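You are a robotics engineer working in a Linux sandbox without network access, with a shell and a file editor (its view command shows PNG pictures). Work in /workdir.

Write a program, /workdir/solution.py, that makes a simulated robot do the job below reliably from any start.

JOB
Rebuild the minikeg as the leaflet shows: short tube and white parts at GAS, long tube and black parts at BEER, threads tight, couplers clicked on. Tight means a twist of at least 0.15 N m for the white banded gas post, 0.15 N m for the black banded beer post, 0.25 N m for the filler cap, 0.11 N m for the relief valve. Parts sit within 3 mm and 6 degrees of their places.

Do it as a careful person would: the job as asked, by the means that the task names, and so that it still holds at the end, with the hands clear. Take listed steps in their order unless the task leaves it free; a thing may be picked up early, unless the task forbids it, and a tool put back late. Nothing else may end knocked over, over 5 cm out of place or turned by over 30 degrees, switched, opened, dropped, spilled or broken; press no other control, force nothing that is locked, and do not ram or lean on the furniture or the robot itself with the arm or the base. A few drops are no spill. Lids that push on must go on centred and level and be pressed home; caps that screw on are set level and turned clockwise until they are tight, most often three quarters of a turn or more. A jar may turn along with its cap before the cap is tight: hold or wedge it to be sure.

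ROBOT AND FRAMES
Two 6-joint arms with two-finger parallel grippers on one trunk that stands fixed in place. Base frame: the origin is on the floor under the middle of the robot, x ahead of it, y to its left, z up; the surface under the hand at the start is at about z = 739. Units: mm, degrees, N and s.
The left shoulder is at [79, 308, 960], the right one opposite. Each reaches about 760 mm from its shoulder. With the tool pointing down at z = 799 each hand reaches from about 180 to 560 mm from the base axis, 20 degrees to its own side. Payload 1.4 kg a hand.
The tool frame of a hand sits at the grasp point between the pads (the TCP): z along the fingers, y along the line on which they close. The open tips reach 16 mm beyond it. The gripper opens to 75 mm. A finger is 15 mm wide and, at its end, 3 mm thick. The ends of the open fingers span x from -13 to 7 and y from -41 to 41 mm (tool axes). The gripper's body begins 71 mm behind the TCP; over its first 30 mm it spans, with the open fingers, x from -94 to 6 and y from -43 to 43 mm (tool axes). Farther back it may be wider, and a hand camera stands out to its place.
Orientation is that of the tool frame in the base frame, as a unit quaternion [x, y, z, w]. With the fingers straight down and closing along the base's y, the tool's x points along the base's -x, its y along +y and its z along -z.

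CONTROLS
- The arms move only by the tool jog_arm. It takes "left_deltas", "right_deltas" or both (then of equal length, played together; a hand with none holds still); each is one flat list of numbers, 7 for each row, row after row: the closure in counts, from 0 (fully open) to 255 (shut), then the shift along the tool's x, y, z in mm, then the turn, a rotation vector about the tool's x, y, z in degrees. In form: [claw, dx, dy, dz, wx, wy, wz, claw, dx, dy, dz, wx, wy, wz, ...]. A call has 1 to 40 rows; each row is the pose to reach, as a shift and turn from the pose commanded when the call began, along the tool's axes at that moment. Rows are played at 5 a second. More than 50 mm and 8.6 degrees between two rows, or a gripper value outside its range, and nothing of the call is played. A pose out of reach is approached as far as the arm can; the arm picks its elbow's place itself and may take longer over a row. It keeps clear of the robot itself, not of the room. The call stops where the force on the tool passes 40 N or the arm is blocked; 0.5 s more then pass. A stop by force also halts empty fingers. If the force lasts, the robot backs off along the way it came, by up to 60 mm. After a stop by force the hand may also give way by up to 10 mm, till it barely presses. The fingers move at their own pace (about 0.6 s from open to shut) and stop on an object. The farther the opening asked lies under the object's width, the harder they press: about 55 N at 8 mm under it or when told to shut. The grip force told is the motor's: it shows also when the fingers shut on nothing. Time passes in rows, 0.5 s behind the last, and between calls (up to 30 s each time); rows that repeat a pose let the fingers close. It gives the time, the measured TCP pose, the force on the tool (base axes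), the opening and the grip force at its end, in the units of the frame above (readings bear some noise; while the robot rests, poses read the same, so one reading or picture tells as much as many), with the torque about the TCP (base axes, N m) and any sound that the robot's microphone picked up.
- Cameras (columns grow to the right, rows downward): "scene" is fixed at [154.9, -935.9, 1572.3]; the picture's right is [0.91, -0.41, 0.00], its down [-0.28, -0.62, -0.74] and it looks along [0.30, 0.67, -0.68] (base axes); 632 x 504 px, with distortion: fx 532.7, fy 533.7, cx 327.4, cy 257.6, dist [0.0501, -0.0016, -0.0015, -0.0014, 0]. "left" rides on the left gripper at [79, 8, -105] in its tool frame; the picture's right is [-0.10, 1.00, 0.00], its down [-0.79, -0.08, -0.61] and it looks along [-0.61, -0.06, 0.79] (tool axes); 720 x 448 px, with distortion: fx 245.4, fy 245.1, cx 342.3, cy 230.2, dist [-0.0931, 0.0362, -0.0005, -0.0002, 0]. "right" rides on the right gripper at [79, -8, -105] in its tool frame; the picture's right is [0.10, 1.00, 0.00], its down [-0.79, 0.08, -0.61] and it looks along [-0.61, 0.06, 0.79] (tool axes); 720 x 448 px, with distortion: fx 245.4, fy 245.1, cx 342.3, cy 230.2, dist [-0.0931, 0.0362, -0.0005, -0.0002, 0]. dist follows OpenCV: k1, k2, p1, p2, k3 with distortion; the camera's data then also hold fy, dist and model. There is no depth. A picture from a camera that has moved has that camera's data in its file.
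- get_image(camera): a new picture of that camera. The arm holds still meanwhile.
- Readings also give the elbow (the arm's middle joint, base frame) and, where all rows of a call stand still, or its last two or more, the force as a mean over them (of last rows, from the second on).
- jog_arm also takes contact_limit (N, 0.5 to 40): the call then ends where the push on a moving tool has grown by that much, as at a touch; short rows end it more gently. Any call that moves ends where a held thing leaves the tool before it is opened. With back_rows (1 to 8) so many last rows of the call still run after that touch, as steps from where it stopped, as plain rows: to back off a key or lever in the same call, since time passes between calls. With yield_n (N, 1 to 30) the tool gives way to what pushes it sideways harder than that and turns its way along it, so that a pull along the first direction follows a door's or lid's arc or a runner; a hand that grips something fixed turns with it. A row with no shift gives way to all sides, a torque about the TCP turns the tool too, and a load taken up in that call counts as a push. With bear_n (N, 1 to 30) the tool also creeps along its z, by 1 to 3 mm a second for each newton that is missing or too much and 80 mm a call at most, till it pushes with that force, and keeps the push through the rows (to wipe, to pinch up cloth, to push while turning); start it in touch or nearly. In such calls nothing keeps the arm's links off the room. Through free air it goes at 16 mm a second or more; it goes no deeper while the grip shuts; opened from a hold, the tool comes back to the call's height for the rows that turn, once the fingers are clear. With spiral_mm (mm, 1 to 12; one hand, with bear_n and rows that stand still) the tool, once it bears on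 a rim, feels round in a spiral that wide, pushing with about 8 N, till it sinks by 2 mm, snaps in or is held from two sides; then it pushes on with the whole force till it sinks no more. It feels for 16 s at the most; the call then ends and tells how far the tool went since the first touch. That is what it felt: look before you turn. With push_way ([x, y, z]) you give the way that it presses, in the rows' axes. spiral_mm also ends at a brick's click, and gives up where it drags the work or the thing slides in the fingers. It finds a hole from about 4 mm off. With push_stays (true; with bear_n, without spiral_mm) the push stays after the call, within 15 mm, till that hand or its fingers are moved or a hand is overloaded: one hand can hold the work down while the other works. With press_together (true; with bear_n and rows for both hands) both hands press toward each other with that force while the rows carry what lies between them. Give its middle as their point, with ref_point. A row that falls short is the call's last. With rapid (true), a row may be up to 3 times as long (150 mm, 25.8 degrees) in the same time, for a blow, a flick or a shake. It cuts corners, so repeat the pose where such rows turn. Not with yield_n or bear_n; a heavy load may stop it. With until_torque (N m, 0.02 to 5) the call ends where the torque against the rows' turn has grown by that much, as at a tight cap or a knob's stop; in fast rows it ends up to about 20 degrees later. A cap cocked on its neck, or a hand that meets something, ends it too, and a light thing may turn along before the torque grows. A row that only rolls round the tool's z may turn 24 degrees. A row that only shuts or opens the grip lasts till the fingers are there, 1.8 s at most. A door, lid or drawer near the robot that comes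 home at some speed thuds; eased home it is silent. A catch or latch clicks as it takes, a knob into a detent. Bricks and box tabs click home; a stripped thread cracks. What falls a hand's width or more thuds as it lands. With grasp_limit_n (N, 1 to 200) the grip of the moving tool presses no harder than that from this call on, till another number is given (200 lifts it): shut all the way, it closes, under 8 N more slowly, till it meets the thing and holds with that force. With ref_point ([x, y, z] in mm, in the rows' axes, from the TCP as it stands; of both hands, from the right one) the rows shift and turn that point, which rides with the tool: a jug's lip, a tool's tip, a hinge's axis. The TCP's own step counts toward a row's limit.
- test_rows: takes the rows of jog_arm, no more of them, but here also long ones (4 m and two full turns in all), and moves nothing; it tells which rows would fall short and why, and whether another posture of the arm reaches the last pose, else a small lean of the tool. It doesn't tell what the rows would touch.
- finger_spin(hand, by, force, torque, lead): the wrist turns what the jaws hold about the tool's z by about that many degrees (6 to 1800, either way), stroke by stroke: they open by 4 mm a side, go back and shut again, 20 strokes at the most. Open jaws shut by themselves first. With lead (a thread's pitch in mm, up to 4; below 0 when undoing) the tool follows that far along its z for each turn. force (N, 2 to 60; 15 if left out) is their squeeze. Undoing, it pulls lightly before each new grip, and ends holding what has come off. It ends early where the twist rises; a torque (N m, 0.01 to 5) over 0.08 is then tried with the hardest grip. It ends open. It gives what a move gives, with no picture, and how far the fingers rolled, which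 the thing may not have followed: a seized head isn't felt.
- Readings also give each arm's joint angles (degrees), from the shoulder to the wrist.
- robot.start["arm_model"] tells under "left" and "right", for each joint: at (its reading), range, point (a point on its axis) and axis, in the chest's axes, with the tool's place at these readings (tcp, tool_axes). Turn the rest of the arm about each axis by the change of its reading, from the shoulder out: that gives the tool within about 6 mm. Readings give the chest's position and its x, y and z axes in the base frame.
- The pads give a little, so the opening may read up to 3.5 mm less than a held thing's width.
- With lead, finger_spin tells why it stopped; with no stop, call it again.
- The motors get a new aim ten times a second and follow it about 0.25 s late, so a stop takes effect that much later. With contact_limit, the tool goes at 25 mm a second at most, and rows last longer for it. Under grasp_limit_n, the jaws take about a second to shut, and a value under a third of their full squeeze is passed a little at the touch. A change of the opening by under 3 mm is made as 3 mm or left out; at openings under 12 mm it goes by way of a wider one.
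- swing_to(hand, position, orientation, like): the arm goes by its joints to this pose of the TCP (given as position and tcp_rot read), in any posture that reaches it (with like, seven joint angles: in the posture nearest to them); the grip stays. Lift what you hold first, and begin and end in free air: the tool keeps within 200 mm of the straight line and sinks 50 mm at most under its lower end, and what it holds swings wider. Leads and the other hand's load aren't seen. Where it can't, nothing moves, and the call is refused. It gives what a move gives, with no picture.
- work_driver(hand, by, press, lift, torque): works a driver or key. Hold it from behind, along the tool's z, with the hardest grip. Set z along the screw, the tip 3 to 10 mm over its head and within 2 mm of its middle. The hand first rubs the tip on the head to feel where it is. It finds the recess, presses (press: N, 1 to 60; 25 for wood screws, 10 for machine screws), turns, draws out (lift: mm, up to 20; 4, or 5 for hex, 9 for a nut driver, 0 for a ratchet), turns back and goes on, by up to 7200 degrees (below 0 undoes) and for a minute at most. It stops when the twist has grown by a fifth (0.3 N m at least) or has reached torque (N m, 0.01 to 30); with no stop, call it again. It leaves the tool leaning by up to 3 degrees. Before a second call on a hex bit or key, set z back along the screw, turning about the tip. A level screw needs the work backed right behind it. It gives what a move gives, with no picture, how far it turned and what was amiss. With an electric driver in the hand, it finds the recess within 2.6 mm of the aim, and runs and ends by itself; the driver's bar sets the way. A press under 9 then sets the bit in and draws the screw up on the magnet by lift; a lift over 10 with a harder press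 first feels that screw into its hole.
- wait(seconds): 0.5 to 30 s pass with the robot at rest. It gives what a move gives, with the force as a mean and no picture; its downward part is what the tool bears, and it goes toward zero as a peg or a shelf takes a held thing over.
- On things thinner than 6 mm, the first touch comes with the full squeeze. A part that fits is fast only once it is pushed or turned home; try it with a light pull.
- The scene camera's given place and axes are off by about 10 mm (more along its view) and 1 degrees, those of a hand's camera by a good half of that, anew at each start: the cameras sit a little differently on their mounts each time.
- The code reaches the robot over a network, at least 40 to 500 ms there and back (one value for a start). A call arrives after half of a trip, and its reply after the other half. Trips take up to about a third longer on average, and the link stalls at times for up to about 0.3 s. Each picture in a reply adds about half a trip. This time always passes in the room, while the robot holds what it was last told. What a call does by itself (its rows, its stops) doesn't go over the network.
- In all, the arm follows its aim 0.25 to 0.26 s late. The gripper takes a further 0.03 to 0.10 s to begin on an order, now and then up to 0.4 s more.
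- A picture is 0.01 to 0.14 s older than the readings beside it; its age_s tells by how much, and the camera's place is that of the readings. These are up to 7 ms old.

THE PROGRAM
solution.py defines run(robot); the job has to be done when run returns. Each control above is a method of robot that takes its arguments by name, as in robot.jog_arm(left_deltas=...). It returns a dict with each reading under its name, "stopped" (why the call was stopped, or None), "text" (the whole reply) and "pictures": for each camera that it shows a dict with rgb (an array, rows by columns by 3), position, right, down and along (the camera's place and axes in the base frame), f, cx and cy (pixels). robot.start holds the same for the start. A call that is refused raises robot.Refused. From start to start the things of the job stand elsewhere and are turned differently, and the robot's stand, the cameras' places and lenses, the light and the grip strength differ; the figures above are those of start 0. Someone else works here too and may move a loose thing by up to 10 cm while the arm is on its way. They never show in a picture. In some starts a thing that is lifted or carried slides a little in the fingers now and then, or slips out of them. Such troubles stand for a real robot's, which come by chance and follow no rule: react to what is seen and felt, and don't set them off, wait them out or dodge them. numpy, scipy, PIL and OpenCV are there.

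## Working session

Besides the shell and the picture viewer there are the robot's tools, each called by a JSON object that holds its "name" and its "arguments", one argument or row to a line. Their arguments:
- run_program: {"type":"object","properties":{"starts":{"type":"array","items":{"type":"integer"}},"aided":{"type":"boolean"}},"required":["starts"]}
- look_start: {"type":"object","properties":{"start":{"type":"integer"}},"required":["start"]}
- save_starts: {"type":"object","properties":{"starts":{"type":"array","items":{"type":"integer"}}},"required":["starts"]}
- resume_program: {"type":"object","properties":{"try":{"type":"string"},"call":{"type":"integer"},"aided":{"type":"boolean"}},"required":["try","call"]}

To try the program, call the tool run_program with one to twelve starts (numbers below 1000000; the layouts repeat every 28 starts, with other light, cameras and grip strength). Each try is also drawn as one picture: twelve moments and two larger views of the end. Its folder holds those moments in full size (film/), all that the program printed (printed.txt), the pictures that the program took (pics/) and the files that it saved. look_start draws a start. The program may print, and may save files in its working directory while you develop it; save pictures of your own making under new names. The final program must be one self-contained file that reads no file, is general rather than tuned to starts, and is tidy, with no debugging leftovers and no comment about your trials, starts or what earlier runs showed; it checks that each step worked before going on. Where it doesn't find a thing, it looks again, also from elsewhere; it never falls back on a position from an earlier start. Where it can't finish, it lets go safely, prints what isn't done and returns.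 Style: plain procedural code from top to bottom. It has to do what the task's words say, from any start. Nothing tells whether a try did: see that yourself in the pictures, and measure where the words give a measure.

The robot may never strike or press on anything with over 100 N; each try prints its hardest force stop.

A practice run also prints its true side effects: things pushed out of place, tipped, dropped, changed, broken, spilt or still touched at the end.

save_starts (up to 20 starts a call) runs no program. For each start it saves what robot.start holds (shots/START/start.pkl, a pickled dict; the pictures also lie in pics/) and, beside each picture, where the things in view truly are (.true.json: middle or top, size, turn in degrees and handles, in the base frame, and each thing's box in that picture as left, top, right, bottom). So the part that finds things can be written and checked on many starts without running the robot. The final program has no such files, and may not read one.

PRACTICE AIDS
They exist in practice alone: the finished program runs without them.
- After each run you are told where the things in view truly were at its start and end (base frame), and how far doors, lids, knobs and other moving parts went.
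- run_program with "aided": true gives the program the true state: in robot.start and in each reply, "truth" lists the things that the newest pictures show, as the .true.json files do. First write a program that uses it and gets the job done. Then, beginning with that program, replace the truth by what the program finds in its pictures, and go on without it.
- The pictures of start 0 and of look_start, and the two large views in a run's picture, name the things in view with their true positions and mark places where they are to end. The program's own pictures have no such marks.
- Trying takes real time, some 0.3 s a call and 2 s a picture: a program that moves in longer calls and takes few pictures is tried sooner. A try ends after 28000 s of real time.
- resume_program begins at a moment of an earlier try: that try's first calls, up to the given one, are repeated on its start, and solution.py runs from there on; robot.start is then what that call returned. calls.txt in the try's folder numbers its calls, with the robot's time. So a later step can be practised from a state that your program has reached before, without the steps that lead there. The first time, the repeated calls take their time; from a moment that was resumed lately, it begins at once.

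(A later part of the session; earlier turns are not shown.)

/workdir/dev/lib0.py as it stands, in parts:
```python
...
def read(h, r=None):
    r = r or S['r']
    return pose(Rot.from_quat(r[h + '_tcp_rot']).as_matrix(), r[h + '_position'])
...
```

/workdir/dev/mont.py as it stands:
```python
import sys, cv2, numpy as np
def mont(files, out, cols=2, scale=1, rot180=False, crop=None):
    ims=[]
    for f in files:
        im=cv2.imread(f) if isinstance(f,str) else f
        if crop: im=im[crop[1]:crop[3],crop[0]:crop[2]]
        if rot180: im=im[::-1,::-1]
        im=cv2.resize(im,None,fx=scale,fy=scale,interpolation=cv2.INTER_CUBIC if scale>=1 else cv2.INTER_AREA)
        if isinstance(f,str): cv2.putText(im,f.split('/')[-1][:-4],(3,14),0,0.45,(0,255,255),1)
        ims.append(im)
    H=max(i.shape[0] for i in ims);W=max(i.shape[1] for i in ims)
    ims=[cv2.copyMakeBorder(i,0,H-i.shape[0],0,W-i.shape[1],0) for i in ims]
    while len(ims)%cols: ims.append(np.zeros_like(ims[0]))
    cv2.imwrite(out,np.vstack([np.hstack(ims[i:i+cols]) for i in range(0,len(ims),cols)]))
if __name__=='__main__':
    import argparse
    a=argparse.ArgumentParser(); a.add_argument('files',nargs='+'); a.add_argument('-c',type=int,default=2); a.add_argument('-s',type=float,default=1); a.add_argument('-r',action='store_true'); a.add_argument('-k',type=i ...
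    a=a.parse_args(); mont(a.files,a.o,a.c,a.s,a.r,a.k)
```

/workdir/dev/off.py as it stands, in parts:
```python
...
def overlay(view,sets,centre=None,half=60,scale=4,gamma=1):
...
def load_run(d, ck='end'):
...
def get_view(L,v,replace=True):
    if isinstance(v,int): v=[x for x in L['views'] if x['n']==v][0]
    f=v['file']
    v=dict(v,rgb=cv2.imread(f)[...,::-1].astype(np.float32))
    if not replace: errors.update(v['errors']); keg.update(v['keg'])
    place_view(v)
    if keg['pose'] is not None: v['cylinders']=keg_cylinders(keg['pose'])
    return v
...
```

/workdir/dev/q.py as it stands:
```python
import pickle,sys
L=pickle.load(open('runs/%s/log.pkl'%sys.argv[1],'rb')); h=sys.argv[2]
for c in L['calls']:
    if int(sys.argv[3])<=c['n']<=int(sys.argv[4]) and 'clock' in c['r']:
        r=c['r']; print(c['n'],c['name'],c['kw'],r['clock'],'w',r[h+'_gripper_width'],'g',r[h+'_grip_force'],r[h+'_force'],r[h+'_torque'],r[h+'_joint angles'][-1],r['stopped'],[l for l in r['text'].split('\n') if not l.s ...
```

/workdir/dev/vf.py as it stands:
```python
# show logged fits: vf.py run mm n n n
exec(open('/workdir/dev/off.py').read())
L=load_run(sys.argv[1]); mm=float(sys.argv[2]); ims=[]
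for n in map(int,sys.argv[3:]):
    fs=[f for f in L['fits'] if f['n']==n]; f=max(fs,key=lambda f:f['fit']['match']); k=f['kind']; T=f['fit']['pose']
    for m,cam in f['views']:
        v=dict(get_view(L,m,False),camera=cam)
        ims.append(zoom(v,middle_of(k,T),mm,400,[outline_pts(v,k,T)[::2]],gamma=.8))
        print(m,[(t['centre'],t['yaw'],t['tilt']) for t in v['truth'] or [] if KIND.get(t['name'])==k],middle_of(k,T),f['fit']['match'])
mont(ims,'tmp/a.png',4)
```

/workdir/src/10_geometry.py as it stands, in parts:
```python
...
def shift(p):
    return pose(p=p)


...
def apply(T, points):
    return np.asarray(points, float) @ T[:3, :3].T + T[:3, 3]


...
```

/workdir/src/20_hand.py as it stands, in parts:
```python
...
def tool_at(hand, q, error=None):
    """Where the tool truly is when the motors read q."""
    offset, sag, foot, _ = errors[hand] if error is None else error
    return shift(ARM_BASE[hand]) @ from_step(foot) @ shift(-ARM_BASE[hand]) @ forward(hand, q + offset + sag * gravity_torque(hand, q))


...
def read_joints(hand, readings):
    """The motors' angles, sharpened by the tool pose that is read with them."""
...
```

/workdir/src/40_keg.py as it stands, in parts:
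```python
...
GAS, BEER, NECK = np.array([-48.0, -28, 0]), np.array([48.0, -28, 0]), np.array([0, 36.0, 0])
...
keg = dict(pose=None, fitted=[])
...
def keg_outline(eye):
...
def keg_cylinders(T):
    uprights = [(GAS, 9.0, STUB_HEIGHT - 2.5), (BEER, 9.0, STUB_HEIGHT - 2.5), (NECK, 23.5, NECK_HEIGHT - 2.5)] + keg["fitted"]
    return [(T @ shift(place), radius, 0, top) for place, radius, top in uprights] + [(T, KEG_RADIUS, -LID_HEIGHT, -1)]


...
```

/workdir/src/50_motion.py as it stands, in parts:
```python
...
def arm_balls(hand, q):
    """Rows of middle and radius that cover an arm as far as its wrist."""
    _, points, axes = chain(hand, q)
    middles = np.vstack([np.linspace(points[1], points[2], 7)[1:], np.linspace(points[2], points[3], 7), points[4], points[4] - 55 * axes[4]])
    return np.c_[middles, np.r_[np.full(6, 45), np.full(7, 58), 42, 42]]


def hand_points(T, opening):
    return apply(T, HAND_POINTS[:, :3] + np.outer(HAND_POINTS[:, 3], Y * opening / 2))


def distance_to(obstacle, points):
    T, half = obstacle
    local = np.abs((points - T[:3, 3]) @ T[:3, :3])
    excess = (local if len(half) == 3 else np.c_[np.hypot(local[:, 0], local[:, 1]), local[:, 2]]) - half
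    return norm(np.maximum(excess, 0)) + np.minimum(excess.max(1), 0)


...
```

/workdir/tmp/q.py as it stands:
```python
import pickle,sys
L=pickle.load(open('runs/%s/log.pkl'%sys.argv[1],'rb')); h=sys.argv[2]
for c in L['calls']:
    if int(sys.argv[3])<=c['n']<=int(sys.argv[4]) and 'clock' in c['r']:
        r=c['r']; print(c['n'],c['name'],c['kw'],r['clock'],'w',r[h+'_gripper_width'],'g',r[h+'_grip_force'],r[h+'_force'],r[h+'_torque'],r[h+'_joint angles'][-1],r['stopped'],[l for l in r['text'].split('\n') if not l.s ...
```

```bash
cd /workdir; cat runs/026_start8/notes.txt | cut -c1-200
```

```text
 473  876.4 stroke right 10 10.00
 478  887.4 turned 134.42 52.50 [-2.0, -1.7, -0.1] [0.37, -0.19, 0.1] False []
 480  888.5 TRUTH filler cap [-0.63 35.99 13.  ] tilt 0 yaw -2.00
 485  901.9 turned 269.05 52.50 [-7.1, -4.6, -1.2] [0.59, -0.23, 0.04] False []
 487  903.0 TRUTH filler cap [-0.63 35.99 13.  ] tilt 0 yaw -136.00
 491  913.8 turned 403.58 53.00 [-6.3, -4.4, -0.3] [0.67, -0.3, 0.08] False []
 493  914.9 TRUTH filler cap [-0.63 35.99 12.  ] tilt 0 yaw 90.00
 498  927.5 turned 537.77 53.20 [-3.2, -3.9, -0.5] [0.63, -0.32, 0.06] False []
 500  928.6 TRUTH filler cap [-0.63 35.99 11.  ] tilt 0 yaw -45.00
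 504  939.4 turned 672.06 52.80 [-5.8, -4.7, -0.3] [0.5, -0.37, 0.08] False []
 506  940.6 TRUTH filler cap [-0.63 35.99 10.  ] tilt 0 yaw 180.00
 509  951.1 turned 806.27 52.20 [-6.2, -4.5, 0.4] [0.5, -0.19, 0.09] False []
 511  952.2 TRUTH filler cap [-0.63 35.99 10.  ] tilt 0 yaw 46.00
 516  964.2 turned 908.40 52.80 [0.4, 1.9, 1.1] [0.15, 0.07, -0.22] True []
 518  965.3 TRUTH filler cap [-0.63 35.99  9.  ] tilt 0 yaw -55.00
 523  973.0   test 6 [-0.04, 0.09, 0.33] [5.1, 2.3, 1.2] 2.80 []
 524  974.3   test 12 [0.05, -0.21, 0.75] [-4.0, -3.6, 0.0] 4.82 []
 524  974.3 turned 916.03 52.20 [-4.0, -3.6, 0.0] [0.05, -0.21, 0.75] True []
 526  975.4 TRUTH filler cap [-0.63 35.99  9.  ] tilt 0 yaw -58.00
 529  977.7 REST 0.57 [0.52 0.19 9.1 ] [0.44 0.56]
 529  977.7 CHECKPOINT cap
 529  977.7 PLAN valve left [75  0] 8.16
 536  988.5 pick fit valve 0.41 333 [ 0.89  0.18 -3.12 -0.02  0.01 -0.2 ] [0.4  0.41]
 543 1000.6 at grasp [-0.41 -2.99 -0.58  0.9   0.56  0.53]
 544 1002.3 width 19.80 23.10
 545 1004.4 lifted 19.80 None
 550 1016.5 held fit 0.54 188 [-2.34  0.58 -4.1  -0.26  2.27  0.96] [0.52 0.54 0.53 0.33 0.41 0.33]
 554 1022.0 settle 0.61
 556 1022.0 held fit 0.55 166 [ 0.33 -1.11  0.14 -0.17  2.01  0.61] [0.53 0.55 0.5  0.52 0.4  0.44]
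 558 1025.1 settle 0.37
 558 1025.1  tip [ 0.26 -0.26 40.59] axis [1.6  0.37] F [-0.6, 0.6, -2.9] w 19.80 None []
 558 1025.1 TRUTH relief valve [-1.58 32.98 38.  ] tilt 3 yaw 54.00
 558 1025.1 CHECKPOINT lined valve
 559 1026.8 3 tip [ 1.79  0.03 37.18] axis [-0.42 -0.45] F [-0.1, 0.0, 2.7] w 19.80 None []
 560 1028.5 6 tip [ 2.05  0.91 33.98] axis [-0.4  -0.62] F [1.0, -1.0, 0.9] w 19.80 None []
 561 1030.2 8 tip [ 1.97  0.98 33.79] axis [-0.43 -0.63] F [0.9, -0.8, 2.4] w 19.80 None []
 563 1030.2 held fit 0.49 135 [-0.94  0.73 -2.66 -0.44  6.42  1.41] [0.46 0.49 0.32 0.48 0.37 0.35]
 563 1030.2  tip [-1.93 -1.   33.84] axis [5.29 2.61] F [0.9, -0.8, 2.4] w 19.80 None []
 563 1030.2 TRUTH relief valve [-0.63 35.99 32.  ] tilt 0 yaw 54.00
 563 1030.2 CHECKPOINT down valve
 568 1034.7 TRUTH relief valve [-0.63 35.99 32.  ] tilt 0 yaw 54.00
 568 1034.7 REST 0.54 [-1.7  -0.13 32.21] [3.88 1.09]
 568 1034.7 CHECKPOINT done valve
 568 1034.7 stroke right 9 20.00
 576 1053.2 turned 119.95 0.00 [-5.0, -4.3, -0.4] [0.01, -0.04, 0.06] False []
 578 1054.3 TRUTH relief valve [-0.35 35.78 32.  ] tilt 0 yaw 54.00
 583 1065.5 turned 240.12 0.00 [-4.8, -5.4, -2.7] [0.03, -0.03, 0.04] False []
 585 1066.6 TRUTH relief valve [-0.35 35.78 32.  ] tilt 0 yaw 54.00
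 589 1076.6 turned 360.10 0.00 [-4.8, -4.7, -2.0] [0.07, 0.0, 0.07] False []
 591 1077.7 TRUTH relief valve [-0.35 35.78 32.  ] tilt 0 yaw 54.00
 596 1089.6 turned 480.11 0.00 [-4.9, -4.9, -2.4] [0.04, -0.02, 0.03] False []
 598 1090.7 TRUTH relief valve [-0.35 35.78 32.  ] tilt 0 yaw 54.00
 601 1099.6 turned 600.18 0.00 [-4.2, -4.8, -1.1] [0.08, 0.03, 0.06] False []
 603 1100.9 TRUTH relief valve [-0.35 35.78 32.  ] tilt 0 yaw 54.00
 608 1112.0 turned 720.35 0.00 [-5.0, -3.4, -2.3] [0.07, 0.02, 0.08] False []
 610 1113.1 TRUTH relief valve [-0.35 35.78 32.  ] tilt 0 yaw 54.00
 613 1122.2 turned 840.40 0.00 [-5.4, -3.9, -2.3] [0.01, -0.01, 0.07] False []
 615 1123.3 TRUTH relief valve [-0.35 35.78 32.  ] tilt 0 yaw 54.00
 619 1133.4 turned 960.26 0.00 [-4.6, -4.3, -2.1] [0.05, -0.01, 0.0] False []
 621 1134.5 TRUTH relief valve [-0.35 35.78 32.  ] tilt 0 yaw 54.00
 625 1140.7   test 6 [0.01, 0.1, 0.04] [6.8, 3.0, 0.8] 0.37 []
 626 1142.0   test 12 [-0.05, 0.06, 0.08] [5.0, 1.5, 1.5] 0.71 []
 627 1143.4   test 18 [-0.02, 0.07, 0.08] [4.6, 2.2, 1.9] 0.54 []
 628 1144.7   test 24 [0.05, 0.05, 0.05] [2.8, 1.4, 0.3] 0.52 []
 629 1145.9   test 30 [0.0, -0.05, 0.04] [0.5, -1.7, 0.0] 0.32 []
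 630 1149.5 turned 1080.46 0.00 [-4.6, -4.2, -1.3] [0.05, 0.0, 0.01] False []
 632 1150.6 TRUTH relief valve [-0.35 35.78 32.  ] tilt 0 yaw 54.00
 635 1155.7   test 6 [0.0, 0.02, 0.05] [6.4, 3.2, 1.3] 0.70 []
 636 1157.0   test 12 [-0.02, 0.09, 0.07] [5.6, 2.1, 1.3] 0.50 []
 637 1158.3   test 18 [-0.03, 0.0, 0.07] [6.1, 3.3, 1.7] 0.59 []
 638 1159.6   test 24 [-0.01, 0.01, 0.09] [4.0, 0.2, 0.2] 0.79 []
 639 1160.8   test 30 [-0.01, 0.06, 0.06] [6.1, 2.6, 0.8] 0.45 []
 640 1164.3 turned 1200.56 0.00 [-5.1, -4.1, -1.9] [0.07, 0.04, 0.05] False []
 642 1165.4 TRUTH relief valve [-0.35 35.78 32.  ] tilt 0 yaw 54.00
 647 1172.7   test 6 [-0.02, 0.03, -0.02] [6.1, 2.3, 0.8] 0.44 []
 648 1174.0   test 12 [0.02, -0.02, 0.02] [1.2, 0.3, -0.2] 0.48 []
 649 1175.3   test 18 [0.01, 0.07, 0.05] [5.6, 2.0, 0.7] 0.68 []
 650 1176.6   test 24 [-0.02, 0.04, 0.05] [6.9, 2.9, 1.4] 0.43 []
 651 1177.9   test 30 [-0.01, 0.06, 0.09] [5.6, 2.4, 1.6] 0.74 []
 652 1181.4 turned 1320.81 0.00 [-6.4, -6.9, -2.0] [0.08, 0.01, 0.07] False []
 654 1182.5 TRUTH relief valve [-0.35 35.78 32.  ] tilt 0 yaw 54.00
 657 1187.7   test 6 [-0.01, 0.1, 0.07] [5.9, 2.0, 2.0] 0.53 []
 658 1189.0   test 12 [0.03, 0.08, 0.05] [4.6, 1.5, 0.9] 0.48 []
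 659 1190.4   test 18 [-0.01, 0.08, 0.04] [6.7, 2.5, 1.3] 0.51 []
 660 1191.7   test 24 [0.0, 0.08, 0.06] [6.7, 4.2, 1.4] 0.34 []
 661 1193.0   test 30 [0.0, 0.0, 0.08] [1.5, 0.6, -0.8] 0.19 []
 662 1196.5 turned 1440.92 0.00 [-8.1, -6.5, -3.1] [0.07, -0.02, 0.04] False []
 664 1197.5 TRUTH relief valve [-0.35 35.78 32.  ] tilt 0 yaw 54.00
 668 1203.7   test 6 [-0.03, 0.08, 0.04] [6.9, 3.1, 1.0] 0.12 []
 669 1205.0   test 12 [0.01, 0.04, 0.07] [5.4, 1.5, 1.9] 0.19 []
 670 1206.3   test 18 [0.01, 0.0, 0.03] [3.2, 0.8, -0.4] 0.43 []
 671 1207.6   test 24 [0.06, 0.01, -0.03] [5.1, 2.4, 0.1] 0.35 []
 672 1208.9   test 30 [-0.05, 0.07, 0.06] [4.3, 2.5, 1.1] 0.44 []
 673 1212.4 turned 1561.02 0.00 [-4.8, -4.7, -2.8] [0.04, 0.01, 0.07] False []
 675 1213.7 TRUTH relief valve [-0.35 35.78 32.  ] tilt 0 yaw 54.00
 678 1219.0   test 6 [-0.04, 0.04, 0.03] [6.1, 3.8, 1.6] 0.53 []
 679 1220.2   test 12 [0.01, 0.08, 0.05] [5.3, 1.7, 1.3] 0.47 []
 680 1221.5   test 18 [-0.01, 0.06, 0.02] [5.9, 1.3, 1.4] 0.60 []
 681 1222.8   test 24 [-0.06, 0.03, 0.06] [4.8, 3.0, 1.7] 0.41 []
 682 1224.1   test 30 [-0.03, 0.04, 0.09] [3.2, 1.3, -0.6] 0.39 []
 683 1227.6 turned 1681.14 0.00 [-5.1, -4.8, -2.8] [0.06, 0.02, 0.03] False []
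 685 1228.7 TRUTH relief valve [-0.35 35.78 32.  ] tilt 0 yaw 54.00
 689 1234.9   test 6 [-0.01, 0.03, 0.03] [6.5, 3.6, 2.6] 0.30 []
 690 1236.2   test 12 [0.0, 0.07, 0.02] [6.2, 1.9, 0.5] 0.51 []
 691 1237.6   test 18 [-0.05, 0.04, -0.01] [7.4, 3.7, 1.6] 0.49 []
 692 1238.9   test 24 [0.01, 0.0, 0.06] [0.8, -0.6, -0.4] 0.35 []
 693 1240.2   test 30 [-0.01, 0.02, 0.04] [6.2, 2.0, 1.9] 0.50 []
 694 1243.7 turned 1801.06 0.00 [-4.6, -4.6, -1.5] [0.05, 0.03, 0.04] False []
 696 1244.9 TRUTH relief valve [-0.35 35.78 32.  ] tilt 0 yaw 54.00
 700 1251.2   test 6 [0.02, 0.09, 0.02] [5.1, 2.8, 1.0] 0.44 []
 701 1252.5   test 12 [0.03, 0.05, 0.03] [6.0, 3.0, 1.3] 0.49 []
 702 1253.8   test 18 [0.02, 0.02, 0.04] [0.8, -0.7, 0.0] 0.62 []
 703 1255.1   test 24 [0.02, 0.03, 0.05] [2.4, 2.0, 0.5] 0.42 []
 704 1256.4   test 30 [-0.03, 0.04, 0.07] [4.8, 1.5, 1.5] 0.54 []
 705 1259.9 turned 1921.31 0.00 [-5.1, -4.6, -2.5] [0.04, 0.05, 0.06] False []
 707 1261.0 TRUTH relief valve [-0.35 35.78 32.  ] tilt 0 yaw 54.00
 710 1266.1   test 6 [-0.01, 0.05, 0.05] [2.7, 1.2, -0.9] 0.52 []
 711 1267.4   test 12 [0.01, 0.03, 0.05] [4.5, 1.2, 0.9] 0.56 []
 712 1268.7   test 18 [0.07, -0.03, 0.01] [0.0, -1.1, 0.4] 0.40 []
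 713 1270.0   test 24 [-0.02, 0.04, 0.05] [5.2, 3.0, 1.1] 0.61 []
 714 1271.3   test 30 [0.02, 0.07, 0.03] [5.6, 2.4, 1.2] 0.52 []
 715 1274.8 turned 2041.35 0.00 [-4.5, -4.3, -0.7] [0.07, 0.01, 0.07] False []
 717 1275.8 TRUTH relief valve [-0.35 35.78 32.  ] tilt 0 yaw 54.00
 720 1281.0   test 6 [0.02, 0.06, 0.04] [6.3, 2.2, 0.8] 0.60 []
 721 1282.3   test 12 [-0.04, 0.0, 0.05] [3.7, 2.7, 1.2] 0.40 []
 722 1283.6   test 18 [0.02, 0.04, 0.06] [4.4, 0.8, 0.2] 0.40 []
 723 1284.9   test 24 [0.02, 0.06, 0.07] [5.2, 3.0, 1.1] 0.67 []
 724 1286.1   test 30 [0.03, 0.02, 0.06] [5.3, 3.4, 0.8] 0.73 []
 725 1289.6 turned 2161.28 0.00 [-4.7, -5.2, -2.6] [0.07, 0.04, 0.07] False []
 727 1290.7 TRUTH relief valve [-0.35 35.78 32.  ] tilt 0 yaw 54.00
 730 1295.8   test 6 [0.0, 0.04, 0.04] [2.6, 0.9, 0.1] 0.43 []
 731 1297.1   test 12 [0.02, 0.05, 0.02] [6.0, 2.7, 0.9] 0.39 []
 732 1298.4   test 18 [-0.01, 0.07, 0.04] [5.6, 1.7, 1.6] 0.43 []
 733 1299.7   test 24 [-0.01, 0.08, 0.05] [2.7, 1.3, 0.1] 0.47 []
 734 1301.0   test 30 [-0.05, 0.08, 0.04] [5.2, 1.7, 1.5] 0.29 []
 735 1304.4 turned 2281.61 0.00 [-4.5, -3.9, -1.9] [0.05, 0.0, 0.08] False []
 737 1305.5 TRUTH relief valve [-0.35 35.78 32.  ] tilt 0 yaw 54.00
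 741 1311.8   test 6 [-0.03, 0.04, 0.05] [5.1, 2.7, 1.1] 0.69 []
 742 1313.1   test 12 [0.03, 0.03, 0.03] [3.8, 1.2, 0.5] 0.57 []
 743 1314.4   test 18 [-0.01, 0.06, 0.03] [5.2, 1.9, 1.2] 0.72 []
 744 1315.7   test 24 [0.03, 0.0, 0.04] [3.3, 1.0, -0.5] 0.43 []
 745 1317.0   test 30 [0.03, -0.01, 0.04] [0.8, -0.5, -0.1] 0.34 []
 746 1320.5 turned 2401.55 0.00 [-6.5, -7.2, -2.9] [0.07, -0.02, 0.04] False []
 748 1321.6 TRUTH relief valve [-0.35 35.78 32.  ] tilt 0 yaw 54.00
 751 1326.7   test 6 [-0.01, 0.02, 0.04] [5.4, 2.3, 1.4] 0.61 []
 752 1328.0   test 12 [0.0, 0.07, 0.04] [6.0, 2.1, 1.5] 0.30 []
 753 1329.3   test 18 [-0.06, 0.08, 0.04] [6.3, 3.4, 2.6] 0.37 []
 754 1330.5   test 24 [-0.03, 0.1, 0.07] [7.5, 3.1, 2.1] 0.35 []
 755 1331.8   test 30 [-0.03, 0.05, 0.05] [6.7, 2.6, 1.7] 0.41 []
 756 1335.3 turned 2521.71 0.00 [0.6, -0.9, 0.5] [0.01, 0.07, 0.07] False []
 758 1336.4 TRUTH relief valve [-0.35 35.78 32.  ] tilt 0 yaw 54.00
 762 1342.8   test 6 [0.03, 0.06, 0.03] [5.1, 2.3, 1.6] 0.63 []
 763 1344.1   test 12 [0.0, 0.08, 0.05] [4.2, 1.1, 0.6] 0.63 []
 764 1345.4   test 18 [-0.03, 0.09, -0.02] [9.0, 4.2, 1.8] 0.18 []
 765 1346.7   test 24 [0.02, 0.02, 0.06] [1.3, -0.5, -0.2] 0.34 []
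 766 1348.0   test 30 [0.0, 0.08, 0.07] [8.7, 3.8, 1.4] 0.30 []
 767 1351.5 turned 2641.62 0.00 [-5.6, -5.6, -2.2] [0.07, -0.06, 0.02] False []
 769 1352.6 TRUTH relief valve [-0.35 35.78 32.  ] tilt 0 yaw 54.00
 772 1357.9   test 6 [-0.01, 0.05, 0.03] [5.0, 2.6, 1.7] 0.59 []
 773 1359.2   test 12 [0.03, 0.08, 0.09] [3.0, 0.3, 1.5] 0.37 []
 774 1360.5   test 18 [-0.09, 0.06, 0.06] [8.8, 4.3, 2.0] 0.34 []
 775 1361.8   test 24 [0.05, -0.01, 0.06] [2.2, 0.4, 0.3] 0.41 []
 776 1363.0   test 30 [0.02, 0.08, 0.07] [8.1, 4.0, 1.1] 0.24 []
 777 1366.6 turned 2761.68 0.00 [-3.6, -4.5, -1.9] [0.04, 0.0, 0.06] False []
 779 1367.7 TRUTH relief valve [-0.35 35.78 32.  ] tilt 0 yaw 54.00
 783 1373.8   test 6 [0.0, 0.12, 0.05] [5.3, 1.9, 1.5] 0.51 []
 784 1375.2   test 12 [0.0, 0.06, 0.06] [8.1, 3.2, 1.5] 0.17 []
 785 1376.5   test 18 [0.02, 0.02, 0.04] [4.3, 1.5, 1.1] 0.59 []
 786 1377.8   test 24 [-0.01, 0.04, 0.05] [4.7, 2.8, 1.8] 0.49 []
 787 1379.0   test 30 [0.01, 0.02, 0.06] [3.3, 1.0, -0.3] 0.62 []
 788 1382.5 turned 2881.88 0.00 [-4.6, -5.1, -2.7] [0.02, -0.03, 0.03] False []
 790 1383.6 TRUTH relief valve [-0.35 35.78 32.  ] tilt 0 yaw 54.00
 794 1390.0   test 6 [-0.03, 0.06, 0.09] [6.8, 2.2, 1.9] 0.49 []
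 795 1391.2   test 12 [0.05, -0.01, 0.07] [1.8, 0.0, -0.3] 0.50 []
 796 1392.5   test 18 [0.03, 0.01, 0.07] [1.2, 0.3, -0.8] 0.38 []
 797 1393.8   test 24 [0.02, 0.05, 0.03] [6.2, 2.6, 1.0] 0.52 []
 798 1395.2   test 30 [0.0, -0.05, -0.01] [-1.7, -1.2, -0.9] 0.38 []
 799 1399.5 turned 3001.91 0.00 [-4.9, -4.9, -2.0] [0.06, -0.01, 0.05] False []
 801 1400.6 TRUTH relief valve [-0.35 35.78 32.  ] tilt 0 yaw 54.00
 805 1406.8   test 6 [0.04, -0.03, 0.04] [5.9, 2.9, 0.4] 0.49 []
 806 1408.1   test 12 [-0.01, 0.04, 0.05] [5.0, 3.0, 1.6] 0.29 []
 807 1409.4   test 18 [0.04, 0.03, 0.08] [2.9, 0.6, 0.2] 0.37 []
 808 1410.7   test 24 [0.04, 0.05, 0.06] [4.2, 0.8, -0.2] 0.34 []
 809 1412.0   test 30 [0.03, -0.01, 0.08] [0.2, 0.2, -0.9] 0.42 []
 810 1415.5 turned 3121.91 0.00 [-4.1, -4.4, -1.6] [0.02, 0.03, 0.06] False []
 812 1416.7 TRUTH relief valve [-0.35 35.78 32.  ] tilt 0 yaw 54.00
 815 1421.9   test 6 [-0.02, 0.07, 0.05] [6.2, 3.0, 2.0] 0.81 []
 816 1423.2   test 12 [0.0, 0.06, 0.05] [3.4, 1.3, -0.8] 0.38 []
 817 1424.5   test 18 [-0.02, 0.07, 0.07] [9.1, 2.8, 2.8] 0.47 []
 818 1425.8   test 24 [-0.02, 0.07, 0.04] [6.3, 2.9, 1.6] 0.44 []
 819 1427.1   test 30 [-0.04, -0.03, 0.04] [2.2, 0.1, -0.5] 0.42 []
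 820 1430.6 turned 3241.87 0.00 [-5.0, -4.3, -1.9] [0.06, 0.01, 0.07] False []
 822 1431.7 TRUTH relief valve [-0.35 35.78 32.  ] tilt 0 yaw 54.00
 826 1438.0   test 6 [0.02, 0.06, 0.05] [5.9, 2.7, 1.9] 0.24 []
 827 1439.2   test 12 [0.0, 0.05, 0.05] [5.9, 2.1, 0.7] 0.52 []
 828 1440.6   test 18 [-0.03, -0.04, 0.03] [1.6, 0.6, -0.7] 0.44 []
 829 1441.9   test 24 [-0.01, 0.07, 0.05] [5.4, 2.8, 1.6] 0.30 []
 830 1443.2   test 30 [0.02, 0.03, 0.02] [4.8, 1.7, 1.1] 0.44 []
 831 1446.7 turned 3361.79 0.00 [-5.3, -4.5, -1.9] [0.07, 0.03, 0.03] False []
 833 1447.8 TRUTH relief valve [-0.35 35.78 32.  ] tilt 0 yaw 54.00
 836 1452.8   test 6 [0.0, 0.05, 0.05] [6.3, 2.8, 2.1] 0.44 []
 837 1454.1   test 12 [0.0, 0.04, 0.05] [5.3, 1.4, 1.5] 0.40 []
 838 1455.5   test 18 [-0.01, 0.09, 0.03] [5.7, 3.1, 0.4] 0.44 []
 839 1456.8   test 24 [-0.02, 0.0, 0.05] [1.9, 1.2, -0.1] 0.37 []
 840 1458.0   test 30 [-0.02, 0.04, 0.01] [4.2, 2.0, 1.0] 0.64 []
 841 1461.5 turned 3481.72 0.00 [-5.5, -5.1, -1.4] [0.04, 0.01, 0.06] False []
 843 1462.7 TRUTH relief valve [-0.35 35.78 32.  ] tilt 0 yaw 54.00
 847 1468.9   test 6 [0.03, 0.04, 0.04] [6.8, 2.6, 1.0] 0.21 []
 848 1470.1   test 12 [0.01, 0.02, 0.05] [4.8, 2.8, 0.7] 0.52 []
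 849 1471.4   test 18 [-0.04, 0.05, -0.06] [8.7, 5.2, 1.8] 0.37 []
 850 1472.7   test 24 [0.03, 0.03, 0.06] [2.4, 1.5, -0.2] 0.35 []
 851 1474.0   test 30 [0.0, 0.09, 0.07] [5.2, 3.3, 0.7] 0.53 []
 852 1477.5 turned 3601.91 0.00 [-4.5, -4.7, -1.9] [0.07, 0.04, 0.05] False []
 854 1478.6 TRUTH relief valve [-0.35 35.78 32.  ] tilt 0 yaw 54.00
 858 1483.4 REST 0.23 [-0.27 -0.63 37.66] [-0.14  0.67]
 858 1483.4 CHECKPOINT valve
 858 1483.4 DETOUR gas coupler right [119.32  -6.75  -0.12  -0.02  -1.15   2.29] 6.45 [ 267.58 -339.83  754.56] [ 0.08  0.99 -0.07]
 864 1493.0 pick fit gas coupler 0.47 401 [ 0.55 -0.01  0.83 -0.2  -0.45 -0.43] [0.47 0.46]
 869 1500.6 at grasp [ 0.72 -0.15 -0.11  0.17  0.21 -0.1 ]
 870 1502.0 width 26.00 35.10
 871 1504.1 lifted 26.00 None
 877 1515.1 PLAN gas coupler left [-50   0] 6.45
 884 1528.1 pick fit gas coupler 0.57 528 [-0.33 -0.4   0.36 -0.94  0.07 -0.13] [0.56 0.57]
 888 1536.5 at grasp [ 1.45  0.1   0.47  0.25 -0.17 -0.04]
 889 1537.9 width 26.00 35.80
 890 1540.2 lifted 26.00 None
 895 1552.1 held fit 0.44 459 [ 2.73 -0.57  2.83 -0.49  1.33 -0.58] [0.44 0.43 0.39 0.42 0.3  0.37]
 897 1555.5 settle 0.53
 899 1555.5 held fit 0.41 443 [-3.48  0.4  -1.87 -0.28  3.12 -0.38] [0.41 0.41 0.38 0.41 0.33 0.37]
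 904 1561.7 settle 0.59
 904 1561.7  tip [ 0.18 -0.56 44.08] axis [-4.5   1.19] F [-1.7, 0.1, -0.7] w 26.00 None []
 904 1561.7 CHECKPOINT lined gas coupler
 905 1563.4 4 tip [ 0.16  0.42 37.91] axis [-0.42 -0.11] F [-3.5, 1.5, -0.8] w 26.00 None []
 906 1565.1 8 tip [-0.34  0.42 32.93] axis [0.06 0.03] F [-0.4, 0.2, 1.6] w 26.00 None []
 907 1566.6 12 tip [-0.25  0.18 28.45] axis [0.13 0.12] F [1.3, 1.2, 2.4] w 26.00 None []
 908 1568.1 16 tip [-0.23  0.63 24.28] axis [ 0.01 -0.12] F [0.5, 0.8, 2.4] w 26.00 None []
 909 1569.6 20 tip [-0.85 -0.23 20.31] axis [0.13 0.17] F [0.2, -0.4, 1.5] w 26.00 None []
 910 1571.1 25 tip [-0.46  0.4  15.29] axis [0.11 0.06] F [0.3, 1.3, 2.0] w 26.00 None []
 911 1572.6 30 tip [-0.38  0.39 10.47] axis [0.07 0.07] F [1.1, 0.5, 1.3] w 26.00 None []
 912 1574.1 35 tip [-0.83  0.01  5.36] axis [0.12 0.14] F [-0.4, -0.5, 1.9] w 26.00 None []
 914 1574.1 held fit 0.43 374 [-1.42 -1.41  0.56  1.68 -3.99  1.8 ] [0.43 0.42 0.43 0.4  0.37 0.36]
 914 1574.1  tip [-2.82  3.56  3.55] axis [ 3.26 -3.33] F [-0.4, -0.5, 1.9] w 26.00 None []
 914 1574.1 CHECKPOINT down gas coupler
 919 1579.0 REST 0.23 [1.16 1.97 6.78] [-4.4  -3.54]
 919 1579.0 CHECKPOINT done gas coupler
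 919 1579.0 CHECKPOINT end
```

```bash
cd /workdir; python3 dev/q.py 026_start8 right 566 576 | cut -c1-200; python3 dev/q.py 026_start8 left 564 571| cut -c1-200; ls runs/026_start8; sed -n 565,576p runs/026_start8/calls.txt | cut -c1-160
cat > tmp/q2.py <<'EOF'
exec(open('/workdir/dev/off.py').read())
L=load_run('026_start8','done valve')
ims=[]
for n in (567,568,578):
    v=get_view(L,n,False); ims.append(overlay(v,[apply(keg['pose'],keg_outline(None)[:,:3])],scale=1))
mont(ims,'tmp/a.png',2)
EOF
OMP_NUM_THREADS=1 python3 tmp/q2.py
```

```text
566 jog_arm {'left_deltas': 7} 1034.7 w 67.2 g 0.1 [1.6, -1.0, 1.4] [0.01, 0.05, -0.01] -92.9 None []
569 jog_arm {'left_deltas': 16, 'rapid': True} 1039.5 w 67.2 g 0.0 [-0.3, -0.5, 1.2] [0.01, 0.07, -0.01] -92.9 None []
570 jog_arm {'right_deltas': 1} 1040.6 w 34.2 g 0.1 [0.2, -0.6, 1.9] [0.02, 0.08, -0.05] -93.3 None []
571 jog_arm {'right_deltas': 6, 'rapid': True} 1042.6 w 34.2 g 0.0 [-10.0, -5.3, -4.7] [0.01, -0.09, 0.05] -57.0 None []
572 jog_arm {'right_deltas': 7} 1044.7 w 34.2 g 0.0 [-3.0, -1.2, -1.6] [-0.03, -0.03, -0.01] -57.0 None []
573 jog_arm {'right_deltas': 2} 1045.8 w 34.2 g 0.1 [1.7, 0.7, -1.5] [-0.01, 0.0, -0.03] -56.9 None []
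574 jog_arm {'right_deltas': 2} 1046.9 w 34.2 g 0.0 [-0.3, -0.9, -0.9] [0.03, 0.04, -0.01] -56.9 None []
575 jog_arm {'right_deltas': 1, 'grasp_limit_n': 200} 1048.1 w 0.0 g 43.7 [1.3, 1.1, -0.7] [0.0, 0.0, 0.0] -56.9 None []
576 jog_arm {'right_deltas': 18, 'until_torque': 0.16} 1053.2 w 0.0 g 43.6 [-5.0, -4.3, -0.4] [0.01, -0.04, 0.06] 64.7 None []
564 jog_arm {'left_deltas': 1, 'grasp_limit_n': 2} 1032.3 w 20.2 g 6.8 [0.8, -2.0, 2.7] [0.07, -0.04, 0.08] -3.0 None []
565 jog_arm {'left_deltas': 1} 1033.4 w 34.2 g 0.1 [-0.1, 0.2, 1.8] [0.0, -0.1, 0.03] -2.7 None []
566 jog_arm {'left_deltas': 7} 1034.7 w 34.2 g 0.2 [0.5, 0.0, -2.3] [-0.06, -0.1, 0.0] -2.8 None []
569 jog_arm {'left_deltas': 16, 'rapid': True} 1039.5 w 34.2 g 0.1 [-0.2, -1.4, -2.2] [0.05, -0.08, -0.01] 4.8 None []
570 jog_arm {'right_deltas': 1} 1040.6 w 34.2 g 0.1 [-0.2, -1.0, -2.5] [0.01, -0.04, -0.01] 4.8 None []
571 jog_arm {'right_deltas': 6, 'rapid': True} 1042.6 w 34.2 g 0.1 [1.0, -0.3, -2.4] [0.06, -0.05, -0.05] 4.8 None []
calls.txt
ck_cap.pkl
ck_done gas coupler.pkl
ck_done valve.pkl
ck_down gas coupler.pkl
ck_down valve.pkl
ck_end.pkl
ck_lined gas coupler.pkl
ck_lined valve.pkl
ck_valve.pkl
film
film.png
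log.pkl
notes.txt
pics
printed.txt
solution.py
565 1033.4 s jog_arm
566 1034.7 s jog_arm
567 1034.8 s get_image
568 1035.1 s get_image
569 1039.5 s jog_arm
570 1040.6 s jog_arm
571 1042.6 s jog_arm
572 1044.7 s jog_arm
573 1045.8 s jog_arm
574 1046.9 s jog_arm
575 1048.1 s jog_arm
576 1053.2 s jog_arm
```

View /workdir/tmp/a.png

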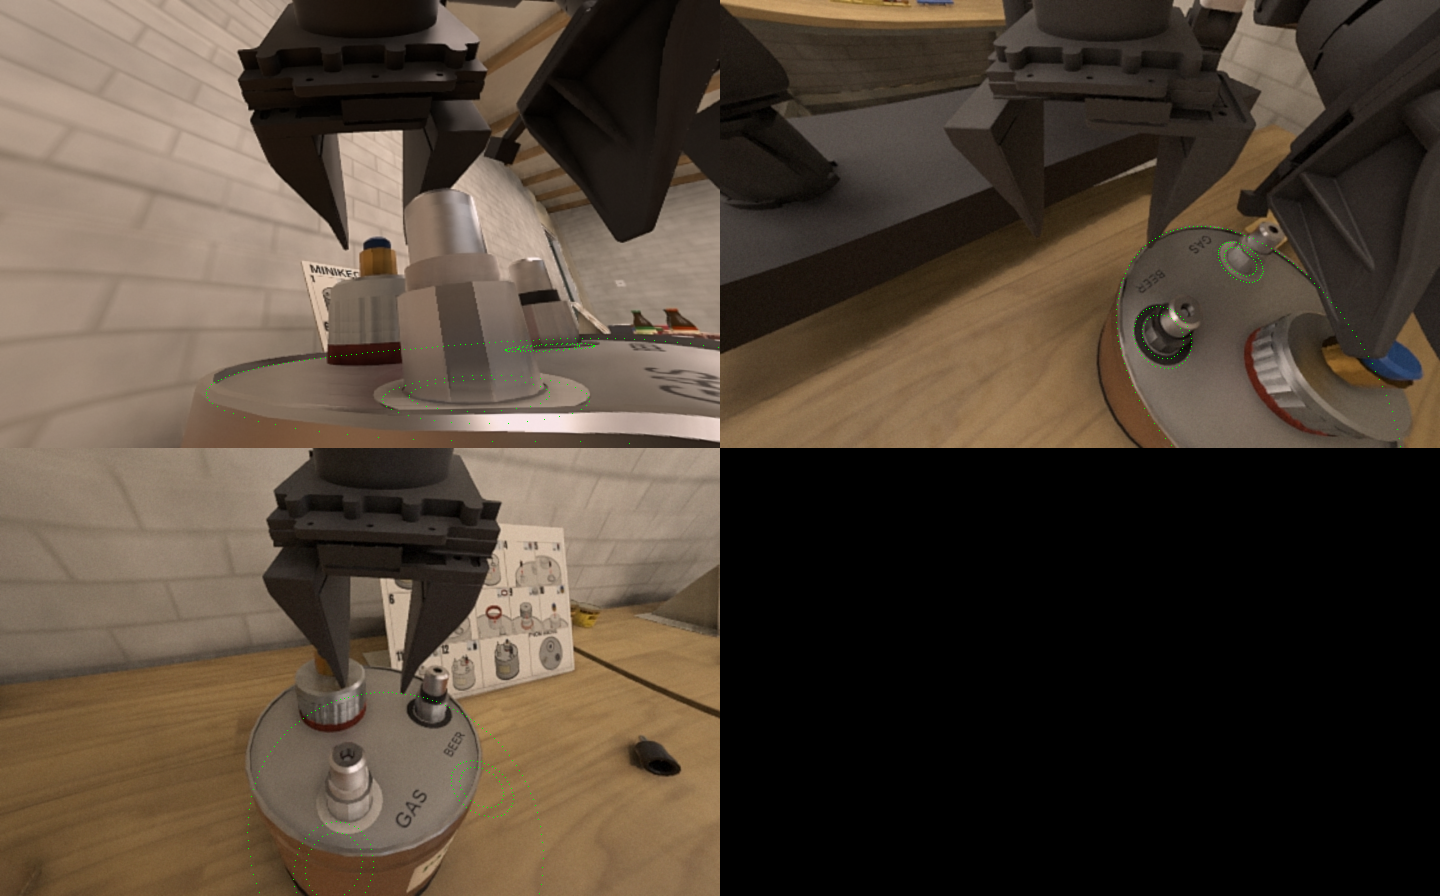

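```bash
cd /workdir; cat runs/026_start8/printed.txt | head; cat > tmp/q2.py <<'EOF'
exec(open('/workdir/dev/off.py').read())
L=load_run('026_start8','done valve')
C={c['n']:c for c in L['calls']}
keg['fitted'].append((NECK,10.4,64))
things=[(T @ shift(Z * (low + high) / 2), (radius, (high - low) / 2)) for T, radius, low, high in keg_cylinders(keg["pose"])]
print([ (t[0][:3,3].round(),t[1]) for t in things])
for h,a,b in (('left',566,569),('right',570,571),('right',571,572)):
    qa,qb=read_joints(h,C[a]['r']),read_joints(h,C[b]['r']); print(h,qa,qb)
    for s in np.linspace(0,1,11)[:6 if h=='left' else 11]*(0.5 if h=='left' else 1):
        q=qa+s*(qb-qa); P=hand_points(tool_at(h,q),34); B=arm_balls(h,q)
        print(' %.2f'%s,tool_at(h,q)[:3,3],np.array([distance_to(t,P).min() for t in things[3:]]).round(),min((distance_to(t,B[:,:3])-B[:,3]).min() for t in things).round())
EOF
OMP_NUM_THREADS=1 python3 tmp/q2.py; ls runs/026_start8/film
```

```text
cpu 15 real 664 calls 919
[(array([359., -12., 874.]), (9.0, 6.25)), (array([ 360., -108.,  874.]), (9.0, 6.25)), (array([423., -59., 878.]), (23.5, 10.25)), (array([359., -12., 881.]), (13, 12.5)), (array([359., -12., 889.]), (9, 20.5)), (array([ 360., -108.,  881.]), (13, 12.5)), (array([ 360., -108.,  889.]), (9, 20.5)), (array([423., -59., 887.]), (27, np.float64(18.548903930991685))), (array([423., -59., 900.]), (10.4, 32.0)), (array([387., -60., 803.]), (85.0, 64.0))]
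left [-44.82  17.87 131.74 -51.67   5.15   2.8 ] [ 44.6   -6.28 105.55  70.78  -2.34  -4.81]
 0.00 [415.82 -50.49 937.38] [37. 31. 60. 55. 24.  7. 20.] 91.0
 0.05 [440.12 -19.   933.36] [47. 32. 91. 89. 20. 10. 33.] 99.0
 0.10 [460.64  14.8  929.9 ] [ 55.  45. 121. 119.  38.  50.  54.] 113.0
 0.15 [477.14  50.41 927.04] [ 78.  72. 152. 151.  75.  89.  64.] 132.0
 0.20 [489.44  87.32 924.8 ] [106. 103. 185. 185. 110. 120.  90.] 154.0
 0.25 [497.44 125.   923.21] [136. 134. 217. 218. 141. 153. 115.] 178.0
right [ 44.07   2.17 115.88  58.84  -1.31 -93.29] [ 30.55  33.57  61.39  76.08 -14.69 -56.99]
 0.00 [ 290.47 -117.78  919.01] [ 91.  93.  41.  44.  97. 104.  38.] 150.0
 0.10 [ 304.04 -109.03  927.28] [77. 77. 33. 31. 81. 93. 45.] 151.0
 0.20 [ 317.69 -101.    934.95] [66. 65. 32. 24. 67. 80. 51.] 151.0
 0.30 [331.35 -93.72 941.99] [60. 56. 36. 25. 54. 66. 56.] 152.0
 0.40 [344.98 -87.19 948.43] [59. 52. 41. 30. 45. 51. 63.] 155.0
 0.50 [358.51 -81.42 954.26] [62. 53. 45. 31. 39. 37. 69.] 159.0
 0.60 [371.88 -76.42 959.5 ] [67. 57. 50. 36. 39. 25. 74.] 164.0
 0.70 [385.03 -72.19 964.16] [68. 58. 56. 44. 43. 19. 79.] 165.0
 0.80 [397.91 -68.74 968.25] [71. 60. 64. 52. 47. 20. 83.] 167.0
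 0.90 [410.44 -66.05 971.79] [76. 65. 72. 62. 50. 23. 87.] 169.0
 1.00 [422.58 -64.13 974.78] [83. 72. 81. 72. 53. 27. 91.] 172.0
right [ 30.55  33.57  61.39  76.08 -14.69 -56.99] [ 30.4   32.97  73.64  64.62 -14.89 -56.98]
 0.00 [422.58 -64.13 974.78] [83. 72. 81. 72. 53. 27. 91.] 172.0
 0.10 [422.99 -64.04 969.84] [79. 69. 78. 69. 48. 22. 86.] 167.0
 0.20 [423.31 -64.01 964.89] [75. 65. 74. 66. 43. 17. 81.] 162.0
 0.30 [423.54 -64.03 959.93] [71. 62. 71. 64. 38. 13. 76.] 157.0
 0.40 [423.68 -64.11 954.95] [67. 59. 67. 61. 33.  9. 71.] 152.0
 0.50 [423.74 -64.24 949.98] [64. 57. 64. 59. 28.  7. 66.] 147.0
 0.60 [423.7  -64.42 944.99] [60. 54. 61. 57. 23.  6. 61.] 142.0
 0.70 [423.57 -64.66 940.01] [57. 53. 58. 55. 18.  6. 56.] 137.0
 0.80 [423.36 -64.95 935.03] [54. 51. 55. 54. 13.  7. 51.] 132.0
 0.90 [423.06 -65.29 930.05] [52. 50. 53. 51.  8.  6. 46.] 127.0
 1.00 [422.66 -65.69 925.07] [49. 48. 50. 48.  3.  6. 41.] 122.0
00_814s.png
01_863s.png
02_909s.png
03_1008s.png
04_1065s.png
05_1122s.png
06_1181s.png
07_1244s.png
08_1309s.png
09_1453s.png
10_1531s.png
11_1580s.png
```

```bash
cd /workdir; cat > tmp/q2.py <<'EOF'
exec(open('/workdir/dev/off.py').read())
L=load_run('026_start8','done valve')
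C={c['n']:c for c in L['calls']}
for n in (558,559,560,561,564,565,566,569):
    h='left'; q=read_joints(h,C[n]['r']); print(n,tool_at(h,q)[:3,3],q,C[n+1]['aim'][h]-q, C[n]['r']['right_position'])
print(C[566]['r']['text'])
EOF
OMP_NUM_THREADS=1 python3 tmp/q2.py
```

```text
558 [414.15 -50.82 923.9 ] [-45.45  19.29 131.63 -51.07   3.99   3.48] [ 0.1   0.44  0.09 -0.01 -0.3  -0.09] [296.0, -127.2, 920.6]
559 [415.34 -50.69 920.04] [-45.02  21.18 132.92 -56.28   4.79   2.71] [ 0.16  0.7   0.65 -0.1   0.12 -0.37] [296.0, -127.2, 920.6]
560 [416.38 -50.74 916.83] [-44.93  21.99 132.94 -57.2    4.93   2.96] [ 0.24  0.47  0.54  0.2   0.31 -0.11] [296.0, -127.2, 920.6]
561 [416.47 -50.63 916.63] [-44.92  22.04 132.97 -57.31   4.9    2.94] [ 0.26  0.62  0.63  0.5   0.46 -0.3 ] [296.0, -127.2, 920.6]
564 [416.56 -50.53 916.53] [-44.84  22.06 132.96 -57.31   5.11   3.  ] [ 0.18  0.61  0.64  0.5   0.24 -0.36] [296.0, -127.2, 920.6]
565 [416.06 -50.59 915.67] [-44.87  22.07 132.96 -57.11   5.08   2.68] [ 0.2   0.59  0.64  0.31  0.27 -0.03] [296.0, -127.2, 920.6]
566 [415.82 -50.49 937.38] [-44.82  17.87 131.74 -51.67   5.15   2.8 ] [ 0.18 -1.62 -1.5   1.2   0.25  0.  ] [296.0, -127.2, 920.6]
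569 [218.32 470.52 992.79] [ 44.6   -6.28 105.55  70.78  -2.34  -4.81] [ 0.55 -0.72 -0.94  0.88  0.22 -0.21] [296.0, -127.2, 920.6]
clock: 1034.7
left_position: [411.5, -67.3, 953.6]
left_tcp_rot: [0.331, 0.678, -0.266, 0.6]
left_force: [0.5, 0.0, -2.3]
left_torque: [-0.06, -0.1, 0.0]
left_gripper_width: 34.2
left_grip_force: 0.2
left_joint angles: [44.8, 17.9, 0.0, 131.7, -51.7, 84.8, -2.8]
left_elbow: [132.0, 229.0, 1211.1]
left hand out of reach, approached as far as the arm can: row 3 (row 3: the arm would meet the other arm; short by 4.0 mm and 0.0 degrees)
right_position: [296.0, -127.2, 920.6]
right_tcp_rot: [0.93, -0.367, 0.0, -0.03]
right_force: [1.6, -1.0, 1.4]
right_torque: [0.01, 0.05, -0.01]
right_gripper_width: 67.2
right_grip_force: 0.1
right_joint angles: [44.1, 2.2, 0.0, 115.8, 58.8, 88.7, -92.9]
right_elbow: [81.9, -279.2, 1223.9]
left joints allow a turn about the tool's z of: [110.0, -120.0]
chest position: [0.1, -0.0, 960.0]
chest axes: [[1.0, 0.0, 0.0], [0.0, 1.0, 0.0], [0.0, 0.0, 1.0]]
```

```bash
cd /workdir; OMP_NUM_THREADS=1 python3 dev/vf.py 026_start8 28 536 550 556 568 | cut -c1-150
```

```text
533 [([518.0, 62.0, 748.0], 154.0, 90)] [517.52  75.46 742.34] 0.41024569737345523
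536 [([518.0, 62.0, 748.0], 154.0, 90)] [517.52  75.46 742.34] 0.41024569737345523
549 [([418.0, -62.0, 925.0], 54.0, 1)] [419.62 -54.69 928.37] 0.5360234939424511
550 [([418.0, -62.0, 925.0], 54.0, 1)] [419.62 -54.69 928.37] 0.5360234939424511
555 [([420.0, -67.0, 920.0], 54.0, 3)] [422.3  -59.47 923.16] 0.5450429935244567
556 [([420.0, -67.0, 920.0], 54.0, 3)] [422.3  -59.47 923.16] 0.5450429935244567
567 [([424.0, -68.0, 915.0], 54.0, 0)] [423.4  -58.62 916.24] 0.5405166009305393
568 [([424.0, -68.0, 915.0], 54.0, 0)] [423.4  -58.62 916.24] 0.5405166009305393
```

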